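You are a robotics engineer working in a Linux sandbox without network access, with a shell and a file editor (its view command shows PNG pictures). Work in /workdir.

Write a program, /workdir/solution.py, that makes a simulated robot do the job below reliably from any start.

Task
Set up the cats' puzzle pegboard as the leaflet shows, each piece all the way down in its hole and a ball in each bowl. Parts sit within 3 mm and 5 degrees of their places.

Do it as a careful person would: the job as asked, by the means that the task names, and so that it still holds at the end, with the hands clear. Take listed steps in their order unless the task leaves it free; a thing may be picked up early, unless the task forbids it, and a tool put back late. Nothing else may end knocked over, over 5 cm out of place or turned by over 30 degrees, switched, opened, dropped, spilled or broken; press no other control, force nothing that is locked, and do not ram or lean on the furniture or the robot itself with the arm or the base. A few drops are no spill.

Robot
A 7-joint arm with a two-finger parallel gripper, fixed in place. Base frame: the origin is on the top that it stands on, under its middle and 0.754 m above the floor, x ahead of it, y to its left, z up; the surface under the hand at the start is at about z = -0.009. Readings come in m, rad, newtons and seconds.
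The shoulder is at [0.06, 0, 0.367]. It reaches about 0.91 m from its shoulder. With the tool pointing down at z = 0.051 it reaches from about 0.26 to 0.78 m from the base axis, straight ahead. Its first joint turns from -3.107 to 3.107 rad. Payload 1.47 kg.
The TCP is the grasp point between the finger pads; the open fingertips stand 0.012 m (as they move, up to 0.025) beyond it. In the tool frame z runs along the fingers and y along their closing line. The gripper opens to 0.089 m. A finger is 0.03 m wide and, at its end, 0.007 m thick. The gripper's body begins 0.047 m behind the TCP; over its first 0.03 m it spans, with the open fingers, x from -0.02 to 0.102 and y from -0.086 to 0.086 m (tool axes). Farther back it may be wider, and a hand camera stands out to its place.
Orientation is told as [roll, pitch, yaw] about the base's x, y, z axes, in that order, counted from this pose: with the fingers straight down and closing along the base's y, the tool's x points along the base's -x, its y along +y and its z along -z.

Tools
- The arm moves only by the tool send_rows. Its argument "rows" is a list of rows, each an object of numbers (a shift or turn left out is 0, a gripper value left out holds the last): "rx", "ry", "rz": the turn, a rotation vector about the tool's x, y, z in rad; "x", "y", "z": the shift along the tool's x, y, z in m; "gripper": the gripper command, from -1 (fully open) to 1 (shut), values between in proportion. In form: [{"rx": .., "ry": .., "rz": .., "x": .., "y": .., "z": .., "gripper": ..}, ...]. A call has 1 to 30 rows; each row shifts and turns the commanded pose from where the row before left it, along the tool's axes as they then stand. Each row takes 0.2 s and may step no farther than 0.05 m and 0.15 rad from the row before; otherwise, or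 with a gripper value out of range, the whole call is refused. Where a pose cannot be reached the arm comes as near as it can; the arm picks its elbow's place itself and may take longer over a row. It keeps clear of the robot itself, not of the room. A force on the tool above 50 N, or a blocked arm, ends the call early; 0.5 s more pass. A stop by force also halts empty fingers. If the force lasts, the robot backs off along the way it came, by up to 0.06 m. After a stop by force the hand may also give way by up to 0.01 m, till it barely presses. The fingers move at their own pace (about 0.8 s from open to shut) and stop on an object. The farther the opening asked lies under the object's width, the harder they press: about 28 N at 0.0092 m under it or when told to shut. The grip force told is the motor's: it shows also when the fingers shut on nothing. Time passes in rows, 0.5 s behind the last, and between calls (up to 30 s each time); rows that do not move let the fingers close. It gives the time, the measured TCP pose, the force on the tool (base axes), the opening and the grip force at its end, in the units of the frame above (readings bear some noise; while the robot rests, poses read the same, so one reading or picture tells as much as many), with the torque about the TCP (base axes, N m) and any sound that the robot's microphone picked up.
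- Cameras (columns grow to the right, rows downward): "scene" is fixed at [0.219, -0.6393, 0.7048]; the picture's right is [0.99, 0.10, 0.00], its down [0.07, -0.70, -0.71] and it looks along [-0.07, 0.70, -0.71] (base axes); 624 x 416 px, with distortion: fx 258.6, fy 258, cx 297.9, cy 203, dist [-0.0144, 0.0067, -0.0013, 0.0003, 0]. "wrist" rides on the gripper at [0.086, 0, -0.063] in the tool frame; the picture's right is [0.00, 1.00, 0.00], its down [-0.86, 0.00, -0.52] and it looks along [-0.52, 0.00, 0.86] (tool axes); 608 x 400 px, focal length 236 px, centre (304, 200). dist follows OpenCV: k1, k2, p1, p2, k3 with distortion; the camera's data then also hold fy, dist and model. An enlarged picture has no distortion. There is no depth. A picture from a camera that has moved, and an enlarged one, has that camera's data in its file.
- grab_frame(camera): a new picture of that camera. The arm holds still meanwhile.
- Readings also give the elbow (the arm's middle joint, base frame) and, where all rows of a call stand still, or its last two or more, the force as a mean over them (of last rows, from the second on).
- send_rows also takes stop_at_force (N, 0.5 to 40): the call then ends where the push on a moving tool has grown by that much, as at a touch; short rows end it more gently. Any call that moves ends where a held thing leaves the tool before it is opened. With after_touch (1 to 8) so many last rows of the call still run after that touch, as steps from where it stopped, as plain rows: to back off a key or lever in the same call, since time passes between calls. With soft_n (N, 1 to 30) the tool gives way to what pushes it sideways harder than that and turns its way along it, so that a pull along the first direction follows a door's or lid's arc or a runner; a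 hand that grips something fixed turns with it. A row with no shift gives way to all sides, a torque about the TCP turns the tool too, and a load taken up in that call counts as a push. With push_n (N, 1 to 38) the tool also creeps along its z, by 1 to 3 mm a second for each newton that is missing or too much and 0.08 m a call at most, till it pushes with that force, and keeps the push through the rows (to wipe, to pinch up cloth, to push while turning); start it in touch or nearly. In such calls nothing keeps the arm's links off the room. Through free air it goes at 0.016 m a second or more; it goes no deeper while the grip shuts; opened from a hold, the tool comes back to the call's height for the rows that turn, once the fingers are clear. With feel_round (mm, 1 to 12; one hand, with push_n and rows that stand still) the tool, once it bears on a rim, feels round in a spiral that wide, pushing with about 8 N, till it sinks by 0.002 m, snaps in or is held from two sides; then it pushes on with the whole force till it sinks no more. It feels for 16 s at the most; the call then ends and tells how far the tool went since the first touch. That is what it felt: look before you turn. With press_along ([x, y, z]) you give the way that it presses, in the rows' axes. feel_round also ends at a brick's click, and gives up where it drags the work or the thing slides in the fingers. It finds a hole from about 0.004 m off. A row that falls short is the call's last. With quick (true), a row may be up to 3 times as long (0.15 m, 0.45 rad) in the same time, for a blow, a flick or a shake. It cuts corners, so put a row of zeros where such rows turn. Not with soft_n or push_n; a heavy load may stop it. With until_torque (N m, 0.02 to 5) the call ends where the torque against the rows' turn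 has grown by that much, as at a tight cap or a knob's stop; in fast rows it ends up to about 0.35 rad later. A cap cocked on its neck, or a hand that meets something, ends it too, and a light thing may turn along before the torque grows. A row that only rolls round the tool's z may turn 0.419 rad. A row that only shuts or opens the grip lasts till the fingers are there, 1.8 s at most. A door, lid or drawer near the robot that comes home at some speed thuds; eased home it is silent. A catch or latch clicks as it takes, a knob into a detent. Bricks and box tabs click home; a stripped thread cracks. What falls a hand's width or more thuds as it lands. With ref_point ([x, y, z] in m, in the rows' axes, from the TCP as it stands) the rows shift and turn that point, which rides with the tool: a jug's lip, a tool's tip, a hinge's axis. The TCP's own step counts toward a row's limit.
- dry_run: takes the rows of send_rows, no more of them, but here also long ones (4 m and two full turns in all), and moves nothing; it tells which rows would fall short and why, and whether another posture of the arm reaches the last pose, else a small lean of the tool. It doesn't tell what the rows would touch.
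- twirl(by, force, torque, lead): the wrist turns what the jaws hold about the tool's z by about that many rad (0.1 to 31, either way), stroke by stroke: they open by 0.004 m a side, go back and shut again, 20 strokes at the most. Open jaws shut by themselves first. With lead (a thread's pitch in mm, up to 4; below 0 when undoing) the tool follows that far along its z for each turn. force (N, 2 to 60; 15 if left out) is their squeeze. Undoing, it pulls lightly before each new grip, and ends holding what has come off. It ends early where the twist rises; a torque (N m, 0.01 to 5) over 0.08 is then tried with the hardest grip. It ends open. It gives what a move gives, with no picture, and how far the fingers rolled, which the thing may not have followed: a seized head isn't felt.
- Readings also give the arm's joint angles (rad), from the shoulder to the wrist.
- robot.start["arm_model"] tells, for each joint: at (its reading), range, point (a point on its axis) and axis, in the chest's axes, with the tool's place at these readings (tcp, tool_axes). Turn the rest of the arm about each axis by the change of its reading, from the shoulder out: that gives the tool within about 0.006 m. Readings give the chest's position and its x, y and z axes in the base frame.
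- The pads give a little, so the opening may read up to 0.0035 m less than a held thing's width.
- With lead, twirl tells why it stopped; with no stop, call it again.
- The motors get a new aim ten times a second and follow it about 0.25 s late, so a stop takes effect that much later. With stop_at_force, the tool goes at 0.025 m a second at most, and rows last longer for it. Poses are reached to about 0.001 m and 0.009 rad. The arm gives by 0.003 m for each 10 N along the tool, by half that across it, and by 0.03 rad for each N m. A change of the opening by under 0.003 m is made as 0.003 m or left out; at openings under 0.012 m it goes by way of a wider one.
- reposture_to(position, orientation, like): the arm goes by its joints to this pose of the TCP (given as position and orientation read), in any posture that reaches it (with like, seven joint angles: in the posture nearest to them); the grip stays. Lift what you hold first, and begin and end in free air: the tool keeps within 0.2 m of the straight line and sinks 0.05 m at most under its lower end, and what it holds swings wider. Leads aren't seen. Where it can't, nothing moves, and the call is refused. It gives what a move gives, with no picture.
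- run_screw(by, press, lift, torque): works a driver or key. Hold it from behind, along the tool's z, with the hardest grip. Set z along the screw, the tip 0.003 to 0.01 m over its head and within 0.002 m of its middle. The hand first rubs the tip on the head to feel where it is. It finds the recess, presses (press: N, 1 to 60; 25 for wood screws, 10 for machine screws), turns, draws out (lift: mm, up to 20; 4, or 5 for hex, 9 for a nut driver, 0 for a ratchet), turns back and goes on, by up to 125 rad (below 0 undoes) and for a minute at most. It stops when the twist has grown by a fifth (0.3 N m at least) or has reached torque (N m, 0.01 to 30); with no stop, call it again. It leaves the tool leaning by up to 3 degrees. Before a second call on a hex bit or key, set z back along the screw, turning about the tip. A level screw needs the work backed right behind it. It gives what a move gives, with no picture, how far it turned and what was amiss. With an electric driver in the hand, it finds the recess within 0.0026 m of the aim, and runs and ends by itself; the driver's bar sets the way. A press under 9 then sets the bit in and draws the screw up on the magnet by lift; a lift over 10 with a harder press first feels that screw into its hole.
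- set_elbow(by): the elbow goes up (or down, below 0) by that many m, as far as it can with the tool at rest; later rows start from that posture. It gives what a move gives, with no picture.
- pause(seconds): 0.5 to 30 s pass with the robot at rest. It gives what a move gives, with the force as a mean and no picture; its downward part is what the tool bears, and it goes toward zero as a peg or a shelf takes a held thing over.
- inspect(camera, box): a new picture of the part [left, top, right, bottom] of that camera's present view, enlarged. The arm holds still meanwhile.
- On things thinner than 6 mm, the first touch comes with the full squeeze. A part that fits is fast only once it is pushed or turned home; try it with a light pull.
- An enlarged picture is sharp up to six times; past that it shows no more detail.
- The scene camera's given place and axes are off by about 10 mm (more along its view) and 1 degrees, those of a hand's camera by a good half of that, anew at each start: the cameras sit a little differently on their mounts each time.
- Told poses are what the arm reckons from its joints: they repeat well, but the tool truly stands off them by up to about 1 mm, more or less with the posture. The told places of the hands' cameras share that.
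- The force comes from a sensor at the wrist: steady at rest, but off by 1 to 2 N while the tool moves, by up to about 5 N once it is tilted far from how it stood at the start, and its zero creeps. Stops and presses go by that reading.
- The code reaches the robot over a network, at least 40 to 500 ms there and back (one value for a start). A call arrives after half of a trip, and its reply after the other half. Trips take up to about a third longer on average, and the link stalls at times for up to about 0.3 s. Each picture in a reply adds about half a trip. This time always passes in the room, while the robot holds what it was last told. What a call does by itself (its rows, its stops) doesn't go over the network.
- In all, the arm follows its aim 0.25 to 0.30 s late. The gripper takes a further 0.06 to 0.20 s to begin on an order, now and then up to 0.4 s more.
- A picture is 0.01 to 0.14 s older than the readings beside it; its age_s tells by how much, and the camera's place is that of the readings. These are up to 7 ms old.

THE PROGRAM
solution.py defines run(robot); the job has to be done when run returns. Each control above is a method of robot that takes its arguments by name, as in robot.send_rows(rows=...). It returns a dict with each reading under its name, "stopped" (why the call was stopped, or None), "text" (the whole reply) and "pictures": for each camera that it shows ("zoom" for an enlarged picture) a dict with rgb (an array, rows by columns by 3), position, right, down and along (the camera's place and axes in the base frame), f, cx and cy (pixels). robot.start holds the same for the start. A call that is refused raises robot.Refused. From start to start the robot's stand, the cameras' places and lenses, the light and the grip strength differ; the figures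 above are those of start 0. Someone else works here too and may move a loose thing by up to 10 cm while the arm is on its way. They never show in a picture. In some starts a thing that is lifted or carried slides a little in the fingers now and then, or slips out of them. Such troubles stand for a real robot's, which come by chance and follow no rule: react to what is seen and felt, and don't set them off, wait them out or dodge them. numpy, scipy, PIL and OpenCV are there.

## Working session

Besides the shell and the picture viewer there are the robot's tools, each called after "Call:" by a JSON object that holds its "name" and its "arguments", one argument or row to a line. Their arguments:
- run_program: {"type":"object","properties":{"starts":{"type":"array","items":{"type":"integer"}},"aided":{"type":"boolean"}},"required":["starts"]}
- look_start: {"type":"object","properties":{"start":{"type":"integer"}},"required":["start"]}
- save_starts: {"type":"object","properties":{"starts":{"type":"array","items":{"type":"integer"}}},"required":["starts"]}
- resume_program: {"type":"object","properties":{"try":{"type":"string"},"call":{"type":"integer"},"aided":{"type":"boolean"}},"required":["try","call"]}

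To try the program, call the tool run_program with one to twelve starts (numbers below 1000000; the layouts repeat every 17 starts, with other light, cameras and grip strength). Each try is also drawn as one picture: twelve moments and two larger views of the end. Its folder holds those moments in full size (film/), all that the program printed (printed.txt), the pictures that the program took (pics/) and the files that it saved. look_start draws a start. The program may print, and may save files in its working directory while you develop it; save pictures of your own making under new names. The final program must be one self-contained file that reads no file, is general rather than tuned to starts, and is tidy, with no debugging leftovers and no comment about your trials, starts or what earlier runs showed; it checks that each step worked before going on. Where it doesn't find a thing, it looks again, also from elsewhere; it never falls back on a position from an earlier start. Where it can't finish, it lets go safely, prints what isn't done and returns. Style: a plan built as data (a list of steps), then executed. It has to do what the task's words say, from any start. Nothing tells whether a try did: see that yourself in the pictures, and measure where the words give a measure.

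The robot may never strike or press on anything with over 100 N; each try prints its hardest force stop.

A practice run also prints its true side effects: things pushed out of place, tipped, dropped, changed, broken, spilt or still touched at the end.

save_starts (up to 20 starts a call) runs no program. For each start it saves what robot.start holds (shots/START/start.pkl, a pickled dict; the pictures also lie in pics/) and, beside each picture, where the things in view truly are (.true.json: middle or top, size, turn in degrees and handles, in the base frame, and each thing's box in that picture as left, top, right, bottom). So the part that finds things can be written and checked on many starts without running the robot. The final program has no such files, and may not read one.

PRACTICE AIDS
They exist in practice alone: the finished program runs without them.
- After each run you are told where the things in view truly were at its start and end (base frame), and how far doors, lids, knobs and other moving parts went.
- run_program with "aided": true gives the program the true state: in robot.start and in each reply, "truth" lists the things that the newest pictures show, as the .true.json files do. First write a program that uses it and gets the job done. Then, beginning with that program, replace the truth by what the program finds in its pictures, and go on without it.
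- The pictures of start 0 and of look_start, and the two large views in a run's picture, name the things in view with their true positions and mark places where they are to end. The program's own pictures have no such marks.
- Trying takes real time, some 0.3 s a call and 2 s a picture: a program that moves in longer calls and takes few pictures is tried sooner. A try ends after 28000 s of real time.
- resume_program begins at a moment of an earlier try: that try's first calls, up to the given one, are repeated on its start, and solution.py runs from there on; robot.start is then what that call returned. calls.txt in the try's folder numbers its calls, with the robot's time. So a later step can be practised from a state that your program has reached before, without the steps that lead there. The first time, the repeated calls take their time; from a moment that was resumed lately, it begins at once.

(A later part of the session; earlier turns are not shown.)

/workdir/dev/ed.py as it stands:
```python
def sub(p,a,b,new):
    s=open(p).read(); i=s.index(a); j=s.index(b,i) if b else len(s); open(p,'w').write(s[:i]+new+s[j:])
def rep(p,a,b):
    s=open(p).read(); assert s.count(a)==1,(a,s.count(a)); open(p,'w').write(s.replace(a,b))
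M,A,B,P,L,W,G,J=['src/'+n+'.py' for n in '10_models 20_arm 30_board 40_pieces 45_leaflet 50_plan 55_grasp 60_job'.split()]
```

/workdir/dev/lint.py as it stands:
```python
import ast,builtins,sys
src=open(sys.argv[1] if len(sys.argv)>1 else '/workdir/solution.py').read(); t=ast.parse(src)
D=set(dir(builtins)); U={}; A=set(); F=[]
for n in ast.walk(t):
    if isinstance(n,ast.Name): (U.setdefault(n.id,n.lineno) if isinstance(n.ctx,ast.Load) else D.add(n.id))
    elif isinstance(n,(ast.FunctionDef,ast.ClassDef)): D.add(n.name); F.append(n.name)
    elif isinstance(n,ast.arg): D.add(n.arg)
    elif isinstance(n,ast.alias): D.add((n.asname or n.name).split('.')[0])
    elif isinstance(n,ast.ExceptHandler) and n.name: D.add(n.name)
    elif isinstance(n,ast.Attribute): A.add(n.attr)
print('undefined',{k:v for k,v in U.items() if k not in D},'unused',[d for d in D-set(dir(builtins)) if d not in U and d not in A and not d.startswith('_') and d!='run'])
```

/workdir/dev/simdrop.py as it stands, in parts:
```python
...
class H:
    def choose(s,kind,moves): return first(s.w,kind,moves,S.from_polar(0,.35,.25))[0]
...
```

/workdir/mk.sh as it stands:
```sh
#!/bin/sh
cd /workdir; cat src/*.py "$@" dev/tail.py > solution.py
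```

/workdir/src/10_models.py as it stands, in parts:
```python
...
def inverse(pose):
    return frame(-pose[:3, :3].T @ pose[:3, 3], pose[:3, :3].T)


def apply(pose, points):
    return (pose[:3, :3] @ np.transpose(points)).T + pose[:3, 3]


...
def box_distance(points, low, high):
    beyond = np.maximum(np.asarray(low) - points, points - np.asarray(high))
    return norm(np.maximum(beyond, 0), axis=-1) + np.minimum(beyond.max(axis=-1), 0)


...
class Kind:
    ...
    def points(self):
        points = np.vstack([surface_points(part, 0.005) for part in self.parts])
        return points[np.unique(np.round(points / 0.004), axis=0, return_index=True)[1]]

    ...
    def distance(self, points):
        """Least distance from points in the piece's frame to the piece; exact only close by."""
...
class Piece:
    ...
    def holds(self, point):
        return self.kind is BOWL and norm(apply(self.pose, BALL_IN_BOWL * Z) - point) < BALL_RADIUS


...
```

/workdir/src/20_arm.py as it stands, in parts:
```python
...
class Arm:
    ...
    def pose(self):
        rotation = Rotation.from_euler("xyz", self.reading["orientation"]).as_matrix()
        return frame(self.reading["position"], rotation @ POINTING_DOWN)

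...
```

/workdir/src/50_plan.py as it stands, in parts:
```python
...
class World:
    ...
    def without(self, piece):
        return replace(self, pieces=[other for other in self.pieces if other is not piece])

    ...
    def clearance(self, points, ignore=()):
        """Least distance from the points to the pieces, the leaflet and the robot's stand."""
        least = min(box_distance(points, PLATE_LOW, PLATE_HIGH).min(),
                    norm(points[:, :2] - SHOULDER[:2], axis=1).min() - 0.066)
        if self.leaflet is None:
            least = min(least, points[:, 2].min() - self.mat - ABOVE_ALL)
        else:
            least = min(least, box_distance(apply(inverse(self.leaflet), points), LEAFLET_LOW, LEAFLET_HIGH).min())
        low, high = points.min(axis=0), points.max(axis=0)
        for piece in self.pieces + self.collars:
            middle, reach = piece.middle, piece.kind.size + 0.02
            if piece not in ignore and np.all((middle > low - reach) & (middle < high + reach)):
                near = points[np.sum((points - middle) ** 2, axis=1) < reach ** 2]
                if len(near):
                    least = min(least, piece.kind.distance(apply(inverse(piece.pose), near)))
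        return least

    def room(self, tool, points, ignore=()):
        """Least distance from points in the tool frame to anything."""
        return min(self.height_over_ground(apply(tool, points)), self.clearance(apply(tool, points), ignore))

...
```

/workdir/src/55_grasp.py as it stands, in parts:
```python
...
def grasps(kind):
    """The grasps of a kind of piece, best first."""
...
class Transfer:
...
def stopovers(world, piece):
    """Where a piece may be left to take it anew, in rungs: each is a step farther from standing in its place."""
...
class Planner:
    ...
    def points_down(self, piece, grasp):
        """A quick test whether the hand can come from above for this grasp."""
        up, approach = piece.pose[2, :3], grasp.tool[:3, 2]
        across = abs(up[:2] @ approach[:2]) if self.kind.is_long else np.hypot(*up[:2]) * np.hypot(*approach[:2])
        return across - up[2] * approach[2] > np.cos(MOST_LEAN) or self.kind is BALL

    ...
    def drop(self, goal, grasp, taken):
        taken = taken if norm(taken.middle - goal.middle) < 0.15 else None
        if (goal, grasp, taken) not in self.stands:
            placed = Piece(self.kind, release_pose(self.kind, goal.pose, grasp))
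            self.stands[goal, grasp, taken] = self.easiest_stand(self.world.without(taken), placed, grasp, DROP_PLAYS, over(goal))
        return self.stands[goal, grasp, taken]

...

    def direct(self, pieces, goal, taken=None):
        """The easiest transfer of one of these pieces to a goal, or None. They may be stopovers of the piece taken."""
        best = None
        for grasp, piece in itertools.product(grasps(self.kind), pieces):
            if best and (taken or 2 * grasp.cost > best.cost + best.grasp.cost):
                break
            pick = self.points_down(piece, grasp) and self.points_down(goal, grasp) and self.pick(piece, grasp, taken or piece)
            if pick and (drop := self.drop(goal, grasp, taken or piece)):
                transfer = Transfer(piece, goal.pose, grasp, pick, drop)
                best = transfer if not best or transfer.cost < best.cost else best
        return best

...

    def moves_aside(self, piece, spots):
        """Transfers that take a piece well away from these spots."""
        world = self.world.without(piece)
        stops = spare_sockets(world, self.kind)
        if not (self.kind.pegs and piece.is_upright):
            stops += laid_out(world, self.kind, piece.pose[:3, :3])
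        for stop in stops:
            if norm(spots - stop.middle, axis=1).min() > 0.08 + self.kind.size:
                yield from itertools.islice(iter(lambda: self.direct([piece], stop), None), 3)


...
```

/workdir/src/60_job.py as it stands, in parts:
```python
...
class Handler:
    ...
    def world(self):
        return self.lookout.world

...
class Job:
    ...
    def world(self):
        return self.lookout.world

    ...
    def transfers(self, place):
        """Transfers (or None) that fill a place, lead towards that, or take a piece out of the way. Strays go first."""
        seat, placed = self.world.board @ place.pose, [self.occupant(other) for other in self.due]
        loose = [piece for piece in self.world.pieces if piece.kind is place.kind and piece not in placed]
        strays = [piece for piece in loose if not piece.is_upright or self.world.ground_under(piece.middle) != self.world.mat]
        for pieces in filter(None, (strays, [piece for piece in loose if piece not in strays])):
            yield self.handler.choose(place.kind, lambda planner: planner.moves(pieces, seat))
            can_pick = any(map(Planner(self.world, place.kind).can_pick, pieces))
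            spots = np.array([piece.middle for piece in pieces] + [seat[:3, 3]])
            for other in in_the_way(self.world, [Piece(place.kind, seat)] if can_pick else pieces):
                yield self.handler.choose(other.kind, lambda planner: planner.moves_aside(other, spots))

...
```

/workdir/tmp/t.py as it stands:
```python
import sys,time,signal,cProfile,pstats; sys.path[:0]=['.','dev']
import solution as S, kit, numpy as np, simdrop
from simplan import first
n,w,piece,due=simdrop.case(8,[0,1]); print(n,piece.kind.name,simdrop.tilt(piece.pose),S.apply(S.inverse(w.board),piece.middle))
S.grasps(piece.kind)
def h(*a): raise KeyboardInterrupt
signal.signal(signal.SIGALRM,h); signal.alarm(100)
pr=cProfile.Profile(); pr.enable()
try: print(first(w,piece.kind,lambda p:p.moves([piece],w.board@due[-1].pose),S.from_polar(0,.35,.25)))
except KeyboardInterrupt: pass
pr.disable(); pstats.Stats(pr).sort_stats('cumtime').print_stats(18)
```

```bash
cd /workdir && cat > tmp/e.py <<'E'
exec(open('dev/ed.py').read())
sub(W,"        low, high = points.min(axis=0), points.max(axis=0)","    def room(",'''        pieces = [piece for piece in self.pieces + self.collars if piece not in ignore]
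        feet = np.reshape([piece.pose[:3, 3] for piece in pieces], (-1, 3))
        for piece in itertools.compress(pieces, box_distance(feet, points.min(axis=0), points.max(axis=0)) < 0.085):
            near = points[np.sum((points - piece.middle) ** 2, axis=1) < (piece.kind.size + 0.02) ** 2]
            if len(near):
                least = min(least, piece.kind.distance(apply(inverse(piece.pose), near)))
        return least

''')
sub(G,"    def direct(self","    def moves_aside",'''    def direct(self, pieces, goal):
        """The easiest transfer of one of these pieces to a goal, or None."""
        best = None
        for grasp, piece in itertools.product(grasps(self.kind), pieces):
            if best and 2 * grasp.cost > best.cost + best.grasp.cost:
                break
            pick = self.points_down(piece, grasp) and self.points_down(goal, grasp) and self.pick(piece, grasp, piece)
            if pick and (drop := self.drop(goal, grasp, piece)):
                transfer = Transfer(piece, goal.pose, grasp, pick, drop)
                best = transfer if not best or transfer.cost < best.cost else best
        return best

    def leads_on(self, piece, stop, goal):
        """Whether a piece that is left at a stopover can readily be taken from there to a goal."""
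        suitable = (grasp for grasp in grasps(self.kind)
                    if self.points_down(stop, grasp) and self.points_down(goal, grasp) and self.drop(goal, grasp, piece))
        return any(self.pick(stop, grasp, piece) for grasp in itertools.islice(suitable, 150))

    def moves(self, pieces, seat):
        """Transfers that bring one of the pieces to a seat, then those to stopovers from which it can get there."""
        goal = Piece(self.kind, seat)
        yield from itertools.islice(iter(lambda: self.direct(pieces, goal), None), 25)
        for piece in filter(self.can_pick, pieces):
            onward = [goal]
            for rung in stopovers(self.world.without(piece), piece):
                useful = (stop for stop in rung if any(self.leads_on(piece, stop, later) for later in onward))
                useful = list(itertools.islice(useful, 10))
                for stop in useful:
                    yield from itertools.islice(iter(lambda: self.direct([piece], stop), None), 3)
                onward = useful[:2] + onward

''')
rep(J,'''                yield self.handler.choose(other.kind, lambda planner: planner.moves_aside(other, spots))''','''                if not other.holds(seat[:3, 3]):
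                    yield self.handler.choose(other.kind, lambda planner: planner.moves_aside(other, spots))''')
E
python tmp/e.py && ./mk.sh && python dev/lint.py; python tmp/t.py | cut -c1-140 | grep -v "^ *\[" | head -32
export OMP_NUM_THREADS=1 OPENBLAS_NUM_THREADS=1; (timeout 450 python dev/simdrop.py "[15,2,3,18,*range(22,50)]" 4 5 6 > tmp/a.txt 2>&1 &  timeout 450 python dev/simdrop.py "range(8,30)" 0 1 > tmp/b.txt 2>&1; wait); cat tmp/a.txt tmp/b.txt
```

```text
undefined {} unused []
12 arched tunnel 174 [0.16051436 0.01954328 0.02984721]
(None, 0)
         7803400 function calls (7800715 primitive calls) in 9.097 seconds

   Ordered by: cumulative time
   List reduced from 178 to 18 due to restriction <18>

   ncalls  tottime  percall  cumtime  percall filename:lineno(function)
        1    0.000    0.000    9.098    9.098 /workdir/dev/simplan.py:4(first)
        1    0.000    0.000    9.098    9.098 /workdir/solution.py:1498(moves)
  2752/67    0.002    0.000    8.319    0.124 {built-in method builtins.any}
      350    0.001    0.000    8.197    0.023 /workdir/solution.py:1505(<genexpr>)
      284    0.002    0.000    8.196    0.029 /workdir/solution.py:1492(leads_on)
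     1091    0.002    0.000    8.194    0.008 /workdir/solution.py:1496(<genexpr>)
     1091    0.315    0.000    7.584    0.007 /workdir/solution.py:1494(<genexpr>)
     4357    0.018    0.000    4.939    0.001 /workdir/solution.py:1444(easiest_stand)
    13029    0.032    0.000    4.506    0.000 /workdir/solution.py:1470(drop)
     4492    0.034    0.000    3.194    0.001 /workdir/solution.py:1081(is_free)
  1130487    2.993    0.000    3.099    0.000 /workdir/solution.py:1438(points_down)
     7764    0.817    0.000    2.658    0.000 /workdir/solution.py:312(posture)
     6094    0.351    0.000    1.537    0.000 /workdir/solution.py:1061(clearance)
      396    0.003    0.000    1.474    0.004 /workdir/solution.py:1315(way_out)
      396    0.010    0.000    1.465    0.004 /workdir/solution.py:1112(climb)
      519    0.001    0.000    1.318    0.003 {built-in method builtins.all}
     2511    0.006    0.000    1.317    0.001 /workdir/solution.py:1121(<genexpr>)
     4357    0.038    0.000    1.231    0.000 /workdir/solution.py:1426(tools)


OK   15 L15 rattle ball t0 at [-102.  -26.]: aside-toa(0.0,0/0,3s)
OK   2 L14 paw bowl t180 at [-200.  -91.]: stop90(5.5,40/52,9s)
OK   3 L13 toadstool peg t180 at [-84.  15.]: stop90(5.0,40/52,21s) seat(2.0,47/45,3s)
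OK   18 L15 paw bowl t180 at [-273.  -67.]: aside-rat(0.2,0/0,14s) stop90(5.0,40/50,7s)
OK   22 L13 paw bowl t180 at [-168.   92.]: stop90(4.8,40/50,15s)
OK   23 L0 rattle ball t0 at [-268.  -87.]:
OK   24 L6 paw bowl t180 at [-293.  -63.]: stop90(4.6,40/50,6s)
OK   25 L8 paw bowl t64 at [-130.   34.]:
OK   26 L14 paw bowl t180 at [-366.   79.]: stop90(5.3,40/50,7s)
OK   27 L0 rattle ball t0 at [-213.  -22.]:
OK   28 L11 rattle ball t0 at [-204.   82.]:
OK   29 L15 toadstool peg t90 at [-136.  -27.]: seat(2.3,47/45,3s)
OK   30 L1 paw bowl t180 at [-199.   -4.]: stop180(4.1,40/40,16s) stop90(4.7,40/50,7s)
OK   31 L9 rattle ball t0 at [-341.  -56.]:
OK   32 L14 paw bowl t64 at [-160.  -16.]:
OK   33 L14 paw bowl t180 at [-36.  88.]: stop90(5.3,40/50,7s)
OK   34 L1 toadstool peg t69 at [-95.   8.]:
OK   35 L1 paw bowl t180 at [-128.   71.]: stop90(4.7,40/50,7s)
OK   36 L6 paw bowl t180 at [-139.  -26.]: stop90(4.6,40/50,18s)
OK   37 L2 rattle ball t0 at [-199.  -83.]:
OK   38 L4 paw bowl t64 at [-259.   33.]: seat(1.9,23/45,2s)
OK   39 L16 paw bowl t64 at [-281.   40.]:
OK   40 L9 rattle ball t0 at [-202.  -14.]:
OK   41 L11 rattle ball t0 at [-184.   44.]: seat(1.6,0/0,1s)
OK   42 L1 rattle ball t0 at [-291.  -62.]:
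OK   43 L8 rattle ball t0 at [-242.  -63.]:
OK   44 L11 toadstool peg t130 at [-186.  -15.]: stop69(5.0,10/51,13s)
OK   45 L15 rattle ball t0 at [-217.  -69.]:
OK   46 L8 rattle ball t0 at [-341. -115.]:
OK   47 L1 rattle ball t0 at [-175.  129.]:
OK   48 L2 paw bowl t180 at [-168.   71.]: stop64(7.2,60/56,5s)
OK   49 L0 paw bowl t180 at [-259.   53.]: stop90(5.0,40/52,8s)
FAIL 8 L12 arched tunnel t174 at [161.  20.]: stop174(3.8,14/14,10s) NONE(7s)
OK   9 L7 wavy rib t90 at [-9.  2.]: stop90(4.3,45/45,5s) seat(2.1,45/45,1s)
OK   10 L13 wavy rib t90 at [-77.  20.]: stop90(3.3,45/45,1s) seat(1.7,45/45,1s)
OK   11 L2 arched tunnel t90 at [319.  51.]: aside-wav(0.9,0/0,1s) seat(5.0,35/55,0s)
FAIL 12 L10 arched tunnel t90 at [169. -22.]: aside-tal(0.4,0/0,1s) aside-sho(0.4,0/0,1s) NONE(0s)
OK   13 L15 wavy rib t180 at [-100.  -15.]: stop90(4.7,40/50,4s) seat(1.9,45/45,1s)
OK   14 L2 wavy rib t90 at [-65.  66.]: stop90(3.8,45/45,4s) seat(2.1,45/45,0s)
OK   15 L15 wavy rib t90 at [-45.   5.]: stop90(4.0,45/45,4s) seat(1.9,45/45,1s)
OK   16 L9 wavy rib t90 at [-45. -31.]: stop90(5.1,60/30,1s) seat(2.0,45/45,1s)
OK   17 L12 wavy rib t90 at [-64.   8.]: stop90(5.3,60/30,2s) seat(2.0,45/45,1s)
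OK   18 L15 wavy rib t180 at [-46. -44.]: stop90(4.6,40/50,4s) seat(2.1,45/45,1s)
OK   19 L10 wavy rib t90 at [151.  31.]: stop90(3.8,45/45,2s) seat(3.4,54/40,3s)
FAIL 20 L15 arched tunnel t90 at [240.  17.]: aside-tal(0.5,0/0,0s) aside-tal(0.4,0/0,0s) aside-wav(0.3,0/0,0s) NONE(0s)
OK   21 L5 wavy rib t180 at [-241.   60.]: aside-paw(0.2,0/0,2s) stop90(5.3,40/50,3s) seat(1.7,45/45,1s)
OK   22 L13 wavy rib t90 at [-40. -23.]: stop90(3.6,45/45,1s) seat(2.0,45/45,1s)
OK   23 L0 wavy rib t90 at [-142.   45.]: stop90(4.2,45/45,4s) seat(1.9,50/40,1s)
FAIL 24 L6 arched tunnel t90 at [145. -62.]: aside-tal(0.4,0/0,0s) aside-sho(0.4,0/0,0s) NONE(0s)
OK   25 L8 arched tunnel t90 at [137. -99.]: seat(3.6,45/45,0s)
OK   26 L14 wavy rib t180 at [197. 132.]: stop90(4.8,40/50,1s) seat(2.0,45/45,1s)
OK   27 L0 wavy rib t90 at [ 3. 70.]: stop90(3.3,45/45,3s) seat(1.9,50/40,1s)
OK   28 L11 wavy rib t90 at [-61.  17.]: stop90(3.3,45/45,1s) seat(1.7,45/45,1s)
FAIL 29 L15 arched tunnel t174 at [142. -40.]: stop174(3.8,34/34,6s) NONE(5s)
```

```bash
cd /workdir && ls && ls src dev && wc -l src/*.py && cat src/00* src/10_models.py
```

```text
dev
mk.sh
pics
runs
shots
solution.py
src
src_014
start0
tmp
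dev:
base.py
cal0.py
call.py
drift.py
e1.py
e2.py
e3.py
e4.py
e5.py
e6.py
e7.py
e8.py
ed.py
find_show.py
find_test.py
hand_set.py
hand_test.py
kit.py
lint.py
model_fit.py
multi.py
rec.py
show.py
simdrop.py
simplan.py
tail.py
tl.py
viz.py

src:
10_models.py
20_arm.py
30_board.py
40_pieces.py
45_leaflet.py
50_plan.py
55_grasp.py
60_job.py
   342 src/10_models.py
   131 src/20_arm.py
   216 src/30_board.py
   208 src/40_pieces.py
   113 src/45_leaflet.py
   160 src/50_plan.py
   358 src/55_grasp.py
   505 src/60_job.py
  2033 total
"""Sets up the cats' puzzle pegboard as its leaflet shows.

The hand camera is calibrated on the board's holes and then reads the leaflet's plan view.
That gives a list of steps, each a set of places to fill. Every piece is found by its colour
and outline, measured again in the fingers, eased into its hole by touch and checked by sight.
Poses are 4 x 4 matrices in the base frame; lengths are in metres.
"""
import itertools
from collections import Counter
from dataclasses import dataclass, field, replace
from functools import cached_property, lru_cache

import cv2
import numpy as np
from scipy.ndimage import map_coordinates
from scipy.optimize import least_squares
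from scipy.spatial import ConvexHull
from scipy.spatial.transform import Rotation

# ---------------------------------------------------------------- geometry

MM = 0.001
X, Y, Z = np.eye(3)
norm = np.linalg.norm


def turn(vector):
    return cv2.Rodrigues(np.array(vector, float))[0]


def turn_vector(rotation):
    return Rotation.from_matrix(rotation).as_rotvec()


def turn_between(a, b):
    """The smallest turn, as a vector, that takes the unit vector a to the unit vector b."""
    axis = np.cross(a, b)
    if norm(axis) < 1e-9:
        return np.zeros(3) if a @ b > 0 else np.pi * unit(np.cross(a, a + X + 2 * Y))
    return unit(axis) * np.arctan2(norm(axis), a @ b)


def unit(vector):
    return vector / max(norm(vector), 1e-12)


def wrap(angle):
    return (angle + np.pi) % (2 * np.pi) - np.pi


def frame(position=(0, 0, 0), rotation=np.eye(3)):
    pose = np.eye(4)
    pose[:3, :3], pose[:3, 3] = rotation, position
    return pose


def inverse(pose):
    return frame(-pose[:3, :3].T @ pose[:3, 3], pose[:3, :3].T)


def apply(pose, points):
    return (pose[:3, :3] @ np.transpose(points)).T + pose[:3, 3]


def shifted(pose, shift):
    return frame(pose[:3, 3] + shift, pose[:3, :3])


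def nudged(pose, change):
    """The pose shifted and turned along its own axes by six numbers."""
    return pose @ frame(change[:3], turn(change[3:6]))


def apart(a, b):
    """Distance and angle between two poses."""
    return norm(a[:3, 3] - b[:3, 3]), norm(turn_vector(a[:3, :3].T @ b[:3, :3]))


def box(xs, ys, zs):
    return np.array(list(itertools.product(xs, ys, zs)), float)


def box_distance(points, low, high):
    beyond = np.maximum(np.asarray(low) - points, points - np.asarray(high))
    return norm(np.maximum(beyond, 0), axis=-1) + np.minimum(beyond.max(axis=-1), 0)


def lathe(profile, x=0.0, sides=32):
    """Corners of a round convex part, from (radius, height) pairs in millimetres."""
    angles = np.arange(sides) * 2 * np.pi / sides
    return MM * np.array([(x + r * np.cos(a), r * np.sin(a), z) for r, z in profile for a in angles])


def faces(corners):
    """The planes that bound a convex part, as outward normal and offset."""
    return np.unique(ConvexHull(corners).equations.round(5), axis=0)


def pierced(planes, start, ends):
    """Which of the lines from one start to these ends pass through a convex part."""
    a, b = planes[:, :3] @ start + planes[:, 3], ends @ planes[:, :3].T + planes[:, 3]
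    crossing = a / np.where(a == b, 1e-12, a - b)
    return np.where(a >= b, crossing, 0).max(axis=1, initial=0) < np.where(a < b, crossing, 1).min(axis=1, initial=1)


def surface_points(corners, spacing):
    """Points spread over the surface of a convex part."""
    points = [corners]
    for a, b, c in corners[ConvexHull(corners).simplices]:
        n = int(max(norm(b - a), norm(c - a), norm(c - b)) / spacing) + 1
        i, j = np.nonzero(np.add.outer(np.arange(n + 1), np.arange(n + 1)) <= n)
        points.append(a + np.outer(i / n, b - a) + np.outer(j / n, c - a))
    points = np.vstack(points)
    points = points[np.argsort(-norm(points - corners.mean(axis=0), axis=1))]
    return points[np.unique(np.round(points / spacing), axis=0, return_index=True)[1]]


# ---------------------------------------------------------------- the kit

PITCH = 0.04
COLUMNS, ROWS = 8, 5
# The board's frame lies on its top, amid the holes, with y pointing away from the paw stripe.
HOLES = PITCH * box(np.arange(COLUMNS) - 3.5, np.arange(ROWS) - 2, [0])
BOARD_LOW, BOARD_HIGH = np.array([-0.17, -0.124, -0.016]), np.array([0.17, 0.11, 0.0])
MAT_LOW, MAT_HIGH = np.array([-0.41, -0.13, -0.024]), np.array([0.41, 0.21, -0.016])
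STRIPE_Y = -0.111
ROUGH_LEVEL = 0.018
PEG_LENGTH = 0.012
BALL_RADIUS, BALL_IN_BOWL = 0.015, 0.031
PEG = [(4, 0), (5, 1), (5, 12)]
# The leaflet's frame is that of the board in its plan view.
PRINT_SCALE = 0.399
LEAFLET_LOW, LEAFLET_HIGH = (-0.345, -0.08, -0.3), (0.093, 0.243, 0.006)


@dataclass(frozen=True)
class Colour:
    """A range of hue (degrees) and saturation, in a picture that is balanced on the cream board."""
    hue: float
    tolerance: float
    palest: float
    deepest: float = 1.1


CREAM = np.array([1.0, 0.97, 0.895])
ORANGE, BLUE, GREEN, YELLOW = Colour(20.5, 6, 0.42), Colour(220, 20, 0.18), Colour(106, 32, 0.24), Colour(46.5, 9, 0.52)
RED, TEAL, PINK, PURPLE = Colour(3, 10, 0.5), Colour(170, 28, 0.22), Colour(348, 21, 0.2, 0.56), Colour(275, 25, 0.25)


class Kind:
    """A sort of piece, made of convex parts. Its frame has z up and lies level with the peg's foot.

    The waist is the straight band that the fingers take: its width, lowest and highest level.
    The creases are its sharp edges, as lines through points.
    """

    def __init__(self, name, colour, painted, pegs=(0.0,), waist=None, unpainted=(), creases=()):
        self.name, self.colour, self.pegs, self.waist, self.creases = name, colour, pegs, waist, creases
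        self.is_long = len(pegs) > 1
        self.painted = list(painted)
        self.parts = self.painted + list(unpainted)
        self.corners = np.vstack(self.parts)
        self.low, self.high = self.corners.min(axis=0), self.corners.max(axis=0)
        self.middle = (self.low + self.high) / 2
        self.size = norm(self.corners - self.middle, axis=1).max()
        self.planes = [faces(part) for part in self.parts]

    @cached_property
    def points(self):
        points = np.vstack([surface_points(part, 0.005) for part in self.parts])
        return points[np.unique(np.round(points / 0.004), axis=0, return_index=True)[1]]

    @cached_property
    def core(self):
        """Points well inside the painted parts."""
        return np.vstack([0.7 * surface_points(part, 0.008) + 0.3 * part.mean(axis=0) for part in self.painted])

    @cached_property
    def rests(self):
        """The different poses in which the piece can lie on level ground."""
        volumes = [ConvexHull(part).volume for part in self.parts]
        weight = np.average([part.mean(axis=0) for part in self.parts], axis=0, weights=volumes)
        hull, rests = faces(self.corners), []
        for plane in hull[np.argsort(-hull @ np.r_[weight, 1])]:
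            down = plane[:3]
            stable = (hull @ np.r_[weight - (plane @ np.r_[weight, 1]) * down, 1]).max() < 0.0003
            if stable and all(abs(down[2] + rest[2, 2]) > 0.15 for rest in rests):
                rests.append(frame(-plane[3] * Z, turn(turn_between(unit(down), -Z))))
        return rests

    def distance(self, points):
        """Least distance from points in the piece's frame to the piece; exact only close by."""
        rough = box_distance(points, self.low, self.high)
        near = points[rough < 0.012]
        if not len(near):
            return rough.min(initial=1.0)
        return min((near @ planes[:, :3].T + planes[:, 3]).max(axis=1).min() for planes in self.planes)


def long_kind(name, colour, sections):
    """A piece on two pegs, given by its four-cornered cross-sections in millimetres."""
    sections = MM * np.array(sections)
    parts = [np.vstack(pair) for pair in zip(sections, sections[1:])] + [lathe(PEG, x, 16) for x in (-40, 40)]
    creases = [*sections.transpose(1, 0, 2), *sections[[0, -1]][:, [0, 1, 3, 2, 0]]]
    return Kind(name, colour, parts, pegs=(-PITCH, PITCH), creases=creases)


def rib_wave(x):
    return 0.004 * np.sin(2 * np.pi * x / PITCH)


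def ring(radius, height):
    return lathe([(radius, height)] * 2)[:33]


TUNNEL = long_kind("arched tunnel", ORANGE, [
    [(a * np.cos(t), y, 12 + b * np.sin(t)) for a, b in ((46, 48), (34, 43)) for y in (-20, 20)]
    for t in np.linspace(0, np.pi, 17)])
RIB = long_kind("wavy rib", BLUE, [
    box([0.994 * x], rib_wave(x * MM) / MM + np.array([-5.8, 5.8]), (12, 39.6)) for x in range(-50, 51, 5)])
TALL_CONE, SHORT_CONE = (
    Kind(name, colour, [lathe([(10.9, 12), (10.9, 28), (7.55, top - 4), (5, top)]), lathe(PEG)],
         waist=(0.022, 0.012, 0.029), creases=[ring(5, top)])
    for name, colour, top in (("tall cone", GREEN, 68), ("short cone", YELLOW, 44)))
TOADSTOOL = Kind("toadstool peg", RED, [lathe([(20, 38), (20, 50), (15, 56), (6, 60)])],
                 waist=(0.040, 0.038, 0.050), unpainted=[lathe([(10, 12), (10, 38)]), lathe(PEG)])
BOWL = Kind("paw bowl", TEAL, [lathe([(18, 15.5), (27, 30.5), (27, 45.4), (26.5, 46)]), lathe([(18, 12), (18, 15.5)]), lathe(PEG)],
            waist=(0.054, 0.030, 0.046), creases=[ring(24, 45.5)])
BALL = Kind("rattle ball", PINK, [lathe([(15 * np.sin(t), 15 * np.cos(t)) for t in np.linspace(0.1, np.pi - 0.1, 15)])],
            pegs=())
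KINDS = (TUNNEL, RIB, TALL_CONE, SHORT_CONE, TOADSTOOL, BOWL, BALL)
COLLAR = Kind("collar", None, [lathe([(11, 0), (11, 12)], sides=16)])
BOARD = Kind("pegboard", None, [box(*zip(BOARD_LOW, BOARD_HIGH))])


@dataclass(eq=False)
class Piece:
    kind: Kind
    pose: np.ndarray
    failures: int = 0

    @property
    def middle(self):
        return apply(self.pose, self.kind.middle)

    @property
    def is_upright(self):
        return self.pose[2, 2] > 0.998

    def holds(self, point):
        return self.kind is BOWL and norm(apply(self.pose, BALL_IN_BOWL * Z) - point) < BALL_RADIUS


# ---------------------------------------------------------------- the robot's build

SHOULDER = np.array([0.06, 0.0, 0.367])
UPPER_ARM, FOREARM, WRIST_TO_TCP = np.array([0.0525, 0.293]), np.array([-0.0775, 0.3425]), (0.076, 0.2468)
PLATE_LOW, PLATE_HIGH = (-0.16, -0.127, 0.07), (0.137, 0.127, 0.102)
POINTING_DOWN = np.diag([-1.0, 1.0, -1.0])
CAMERA_OUTWARD = np.diag([1.0, -1.0, -1.0])
CAMERA_MOUNT = frame((0.087, 0.0, -0.063), turn(-0.543 * Y) @ turn(np.pi / 2 * Z))
FULL_OPENING = 0.0888
PAD_HALF_WIDTH, PAD_LENGTH = 0.015, 0.036


def bearing_of(point):
    return np.arctan2(point[1], point[0] - SHOULDER[0])


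def fingertip(gap):
    """How far the fingertips stand beyond the TCP at this opening."""
    return np.sqrt(0.055 ** 2 - (gap / 2 - 0.009) ** 2) - 0.030


def finger_parts(gap):
    """Convex parts of both fingers in the tool frame; the two pads come first."""
    h, t = gap / 2, fingertip(gap)
    swing = np.arcsin((h - 0.009) / 0.055) + 0.466
    knuckle = (0.035 + 0.058 * np.sin(swing), -0.091 + 0.058 * np.cos(swing))
    outlines = [
        (0.0155, [(h, t), (h + 0.007, t), (h + 0.007, t - 0.042), (h, t - 0.042)]),
        (0.010, [(h + 0.007, t - 0.008), (h + 0.013, t - 0.008), (h + 0.013, t - 0.042), (h + 0.007, t - 0.042)]),
        (0.015, [(h + 0.004, t - 0.042), (h + 0.017, t - 0.039), (h + 0.034, t - 0.057), (0.035, -0.06), (0.016, -0.06)]),
        (0.008, [(h + 0.026, t - 0.054), knuckle, (0.05, -0.1), (0.035, -0.06)])]
    return [np.array([(x, side * y, z) for x in (-half, half) for y, z in outline])
            for half, outline in outlines for side in (-1, 1)]


@lru_cache(maxsize=None)
def finger_faces(gap_mm):
    return [faces(part) for part in finger_parts(gap_mm * MM)]


@lru_cache(maxsize=None)
def housing_points():
    body = np.vstack([box((-x, x), (-y, y), [z]) for x, y, z in
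                      ((0.02, 0.048, -0.047), (0.027, 0.053, -0.06), (0.038, 0.052, -0.15))])
    camera = apply(CAMERA_MOUNT, box((-0.018, 0.018), (-0.017, 0.017), (-0.028, 0.004)))
    bracket = np.vstack([box([x], (-0.007, 0.007), (z - 0.008, z + 0.008)) for x, z in ((0.03, -0.125), (0.09, -0.08))])
    parts = [body, bracket, box((-0.056, -0.03), (-0.016, 0.016), (-0.125, -0.078)),
             lathe([(42, -150), (46, -280)], sides=16)]
    return np.vstack([surface_points(part, 0.012) for part in parts] + [surface_points(camera, 0.007)])


@lru_cache(maxsize=None)
def hand_points(gap_mm, pads=True):
    """Surface points of the whole hand in the tool frame."""
    fingers = finger_parts(gap_mm * MM)[0 if pads else 2:]
    return np.vstack([surface_points(part, 0.006) for part in fingers] + [housing_points()])


def posture(tool):
    """The arm's easiest way to hold this tool pose as (strain, wrist centre, last joint), or None."""
    last = np.linspace(-2.9, 2.9, 117)
    cos, sin = np.cos(last)[:, None], np.sin(last)[:, None]
    x, y, z, tcp = tool[:3].T
    bend_axis = -sin * x - cos * y
    wrist = tcp + WRIST_TO_TCP[0] * (sin * y - cos * x) - WRIST_TO_TCP[1] * z
    span = norm(wrist - SHOULDER, axis=1)
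    ahead = (wrist - SHOULDER) / span[:, None]
    a, b = norm(UPPER_ARM), norm(FOREARM)
    droop = np.arccos(np.clip((span ** 2 + b * b - a * a) / (2 * span * b), -1, 1)) - np.arctan2(*FOREARM)
    along = np.sum(ahead * bend_axis, axis=1)
    across = bend_axis - along[:, None] * ahead
    length = np.maximum(norm(across, axis=1), 1e-9)
    across /= length[:, None]
    share = -along / np.tan(droop) / length
    below = share[:, None] * across + np.sqrt(np.maximum(1 - share ** 2, 0))[:, None] * np.cross(across, ahead)
    level = np.cross(Z, ahead)
    swivel = np.arccos(np.clip(np.sum(np.cross(ahead, below) * level, axis=1) / norm(level, axis=1), -1, 1))
    forearm = np.cos(droop)[:, None] * ahead + np.sin(droop)[:, None] * below
    bend = np.arctan2(np.sum(np.cross(forearm, z) * bend_axis, axis=1), forearm @ z)
    possible = ((span > 0.142) & (span < a + b - 0.001) & (abs(share) < 1) & (swivel < 0.9)
                & (bend > -1.45) & (bend < 2.6) & (norm((wrist - SHOULDER)[:, :2], axis=1) > 0.11))
    if not possible.any():
        return None
    strain = (0.5 * swivel ** 2 + 15 * np.maximum(span - 0.625, 0) + 15 * np.maximum(0.17 - span, 0)
              + 0.5 * np.maximum(abs(last) - 2.0, 0) + 0.02 * abs(last))
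    best = np.argmin(np.where(possible, strain, np.inf))
    return strain[best], wrist[best], last[best]

cat: 'src/00*': No such file or directory
```

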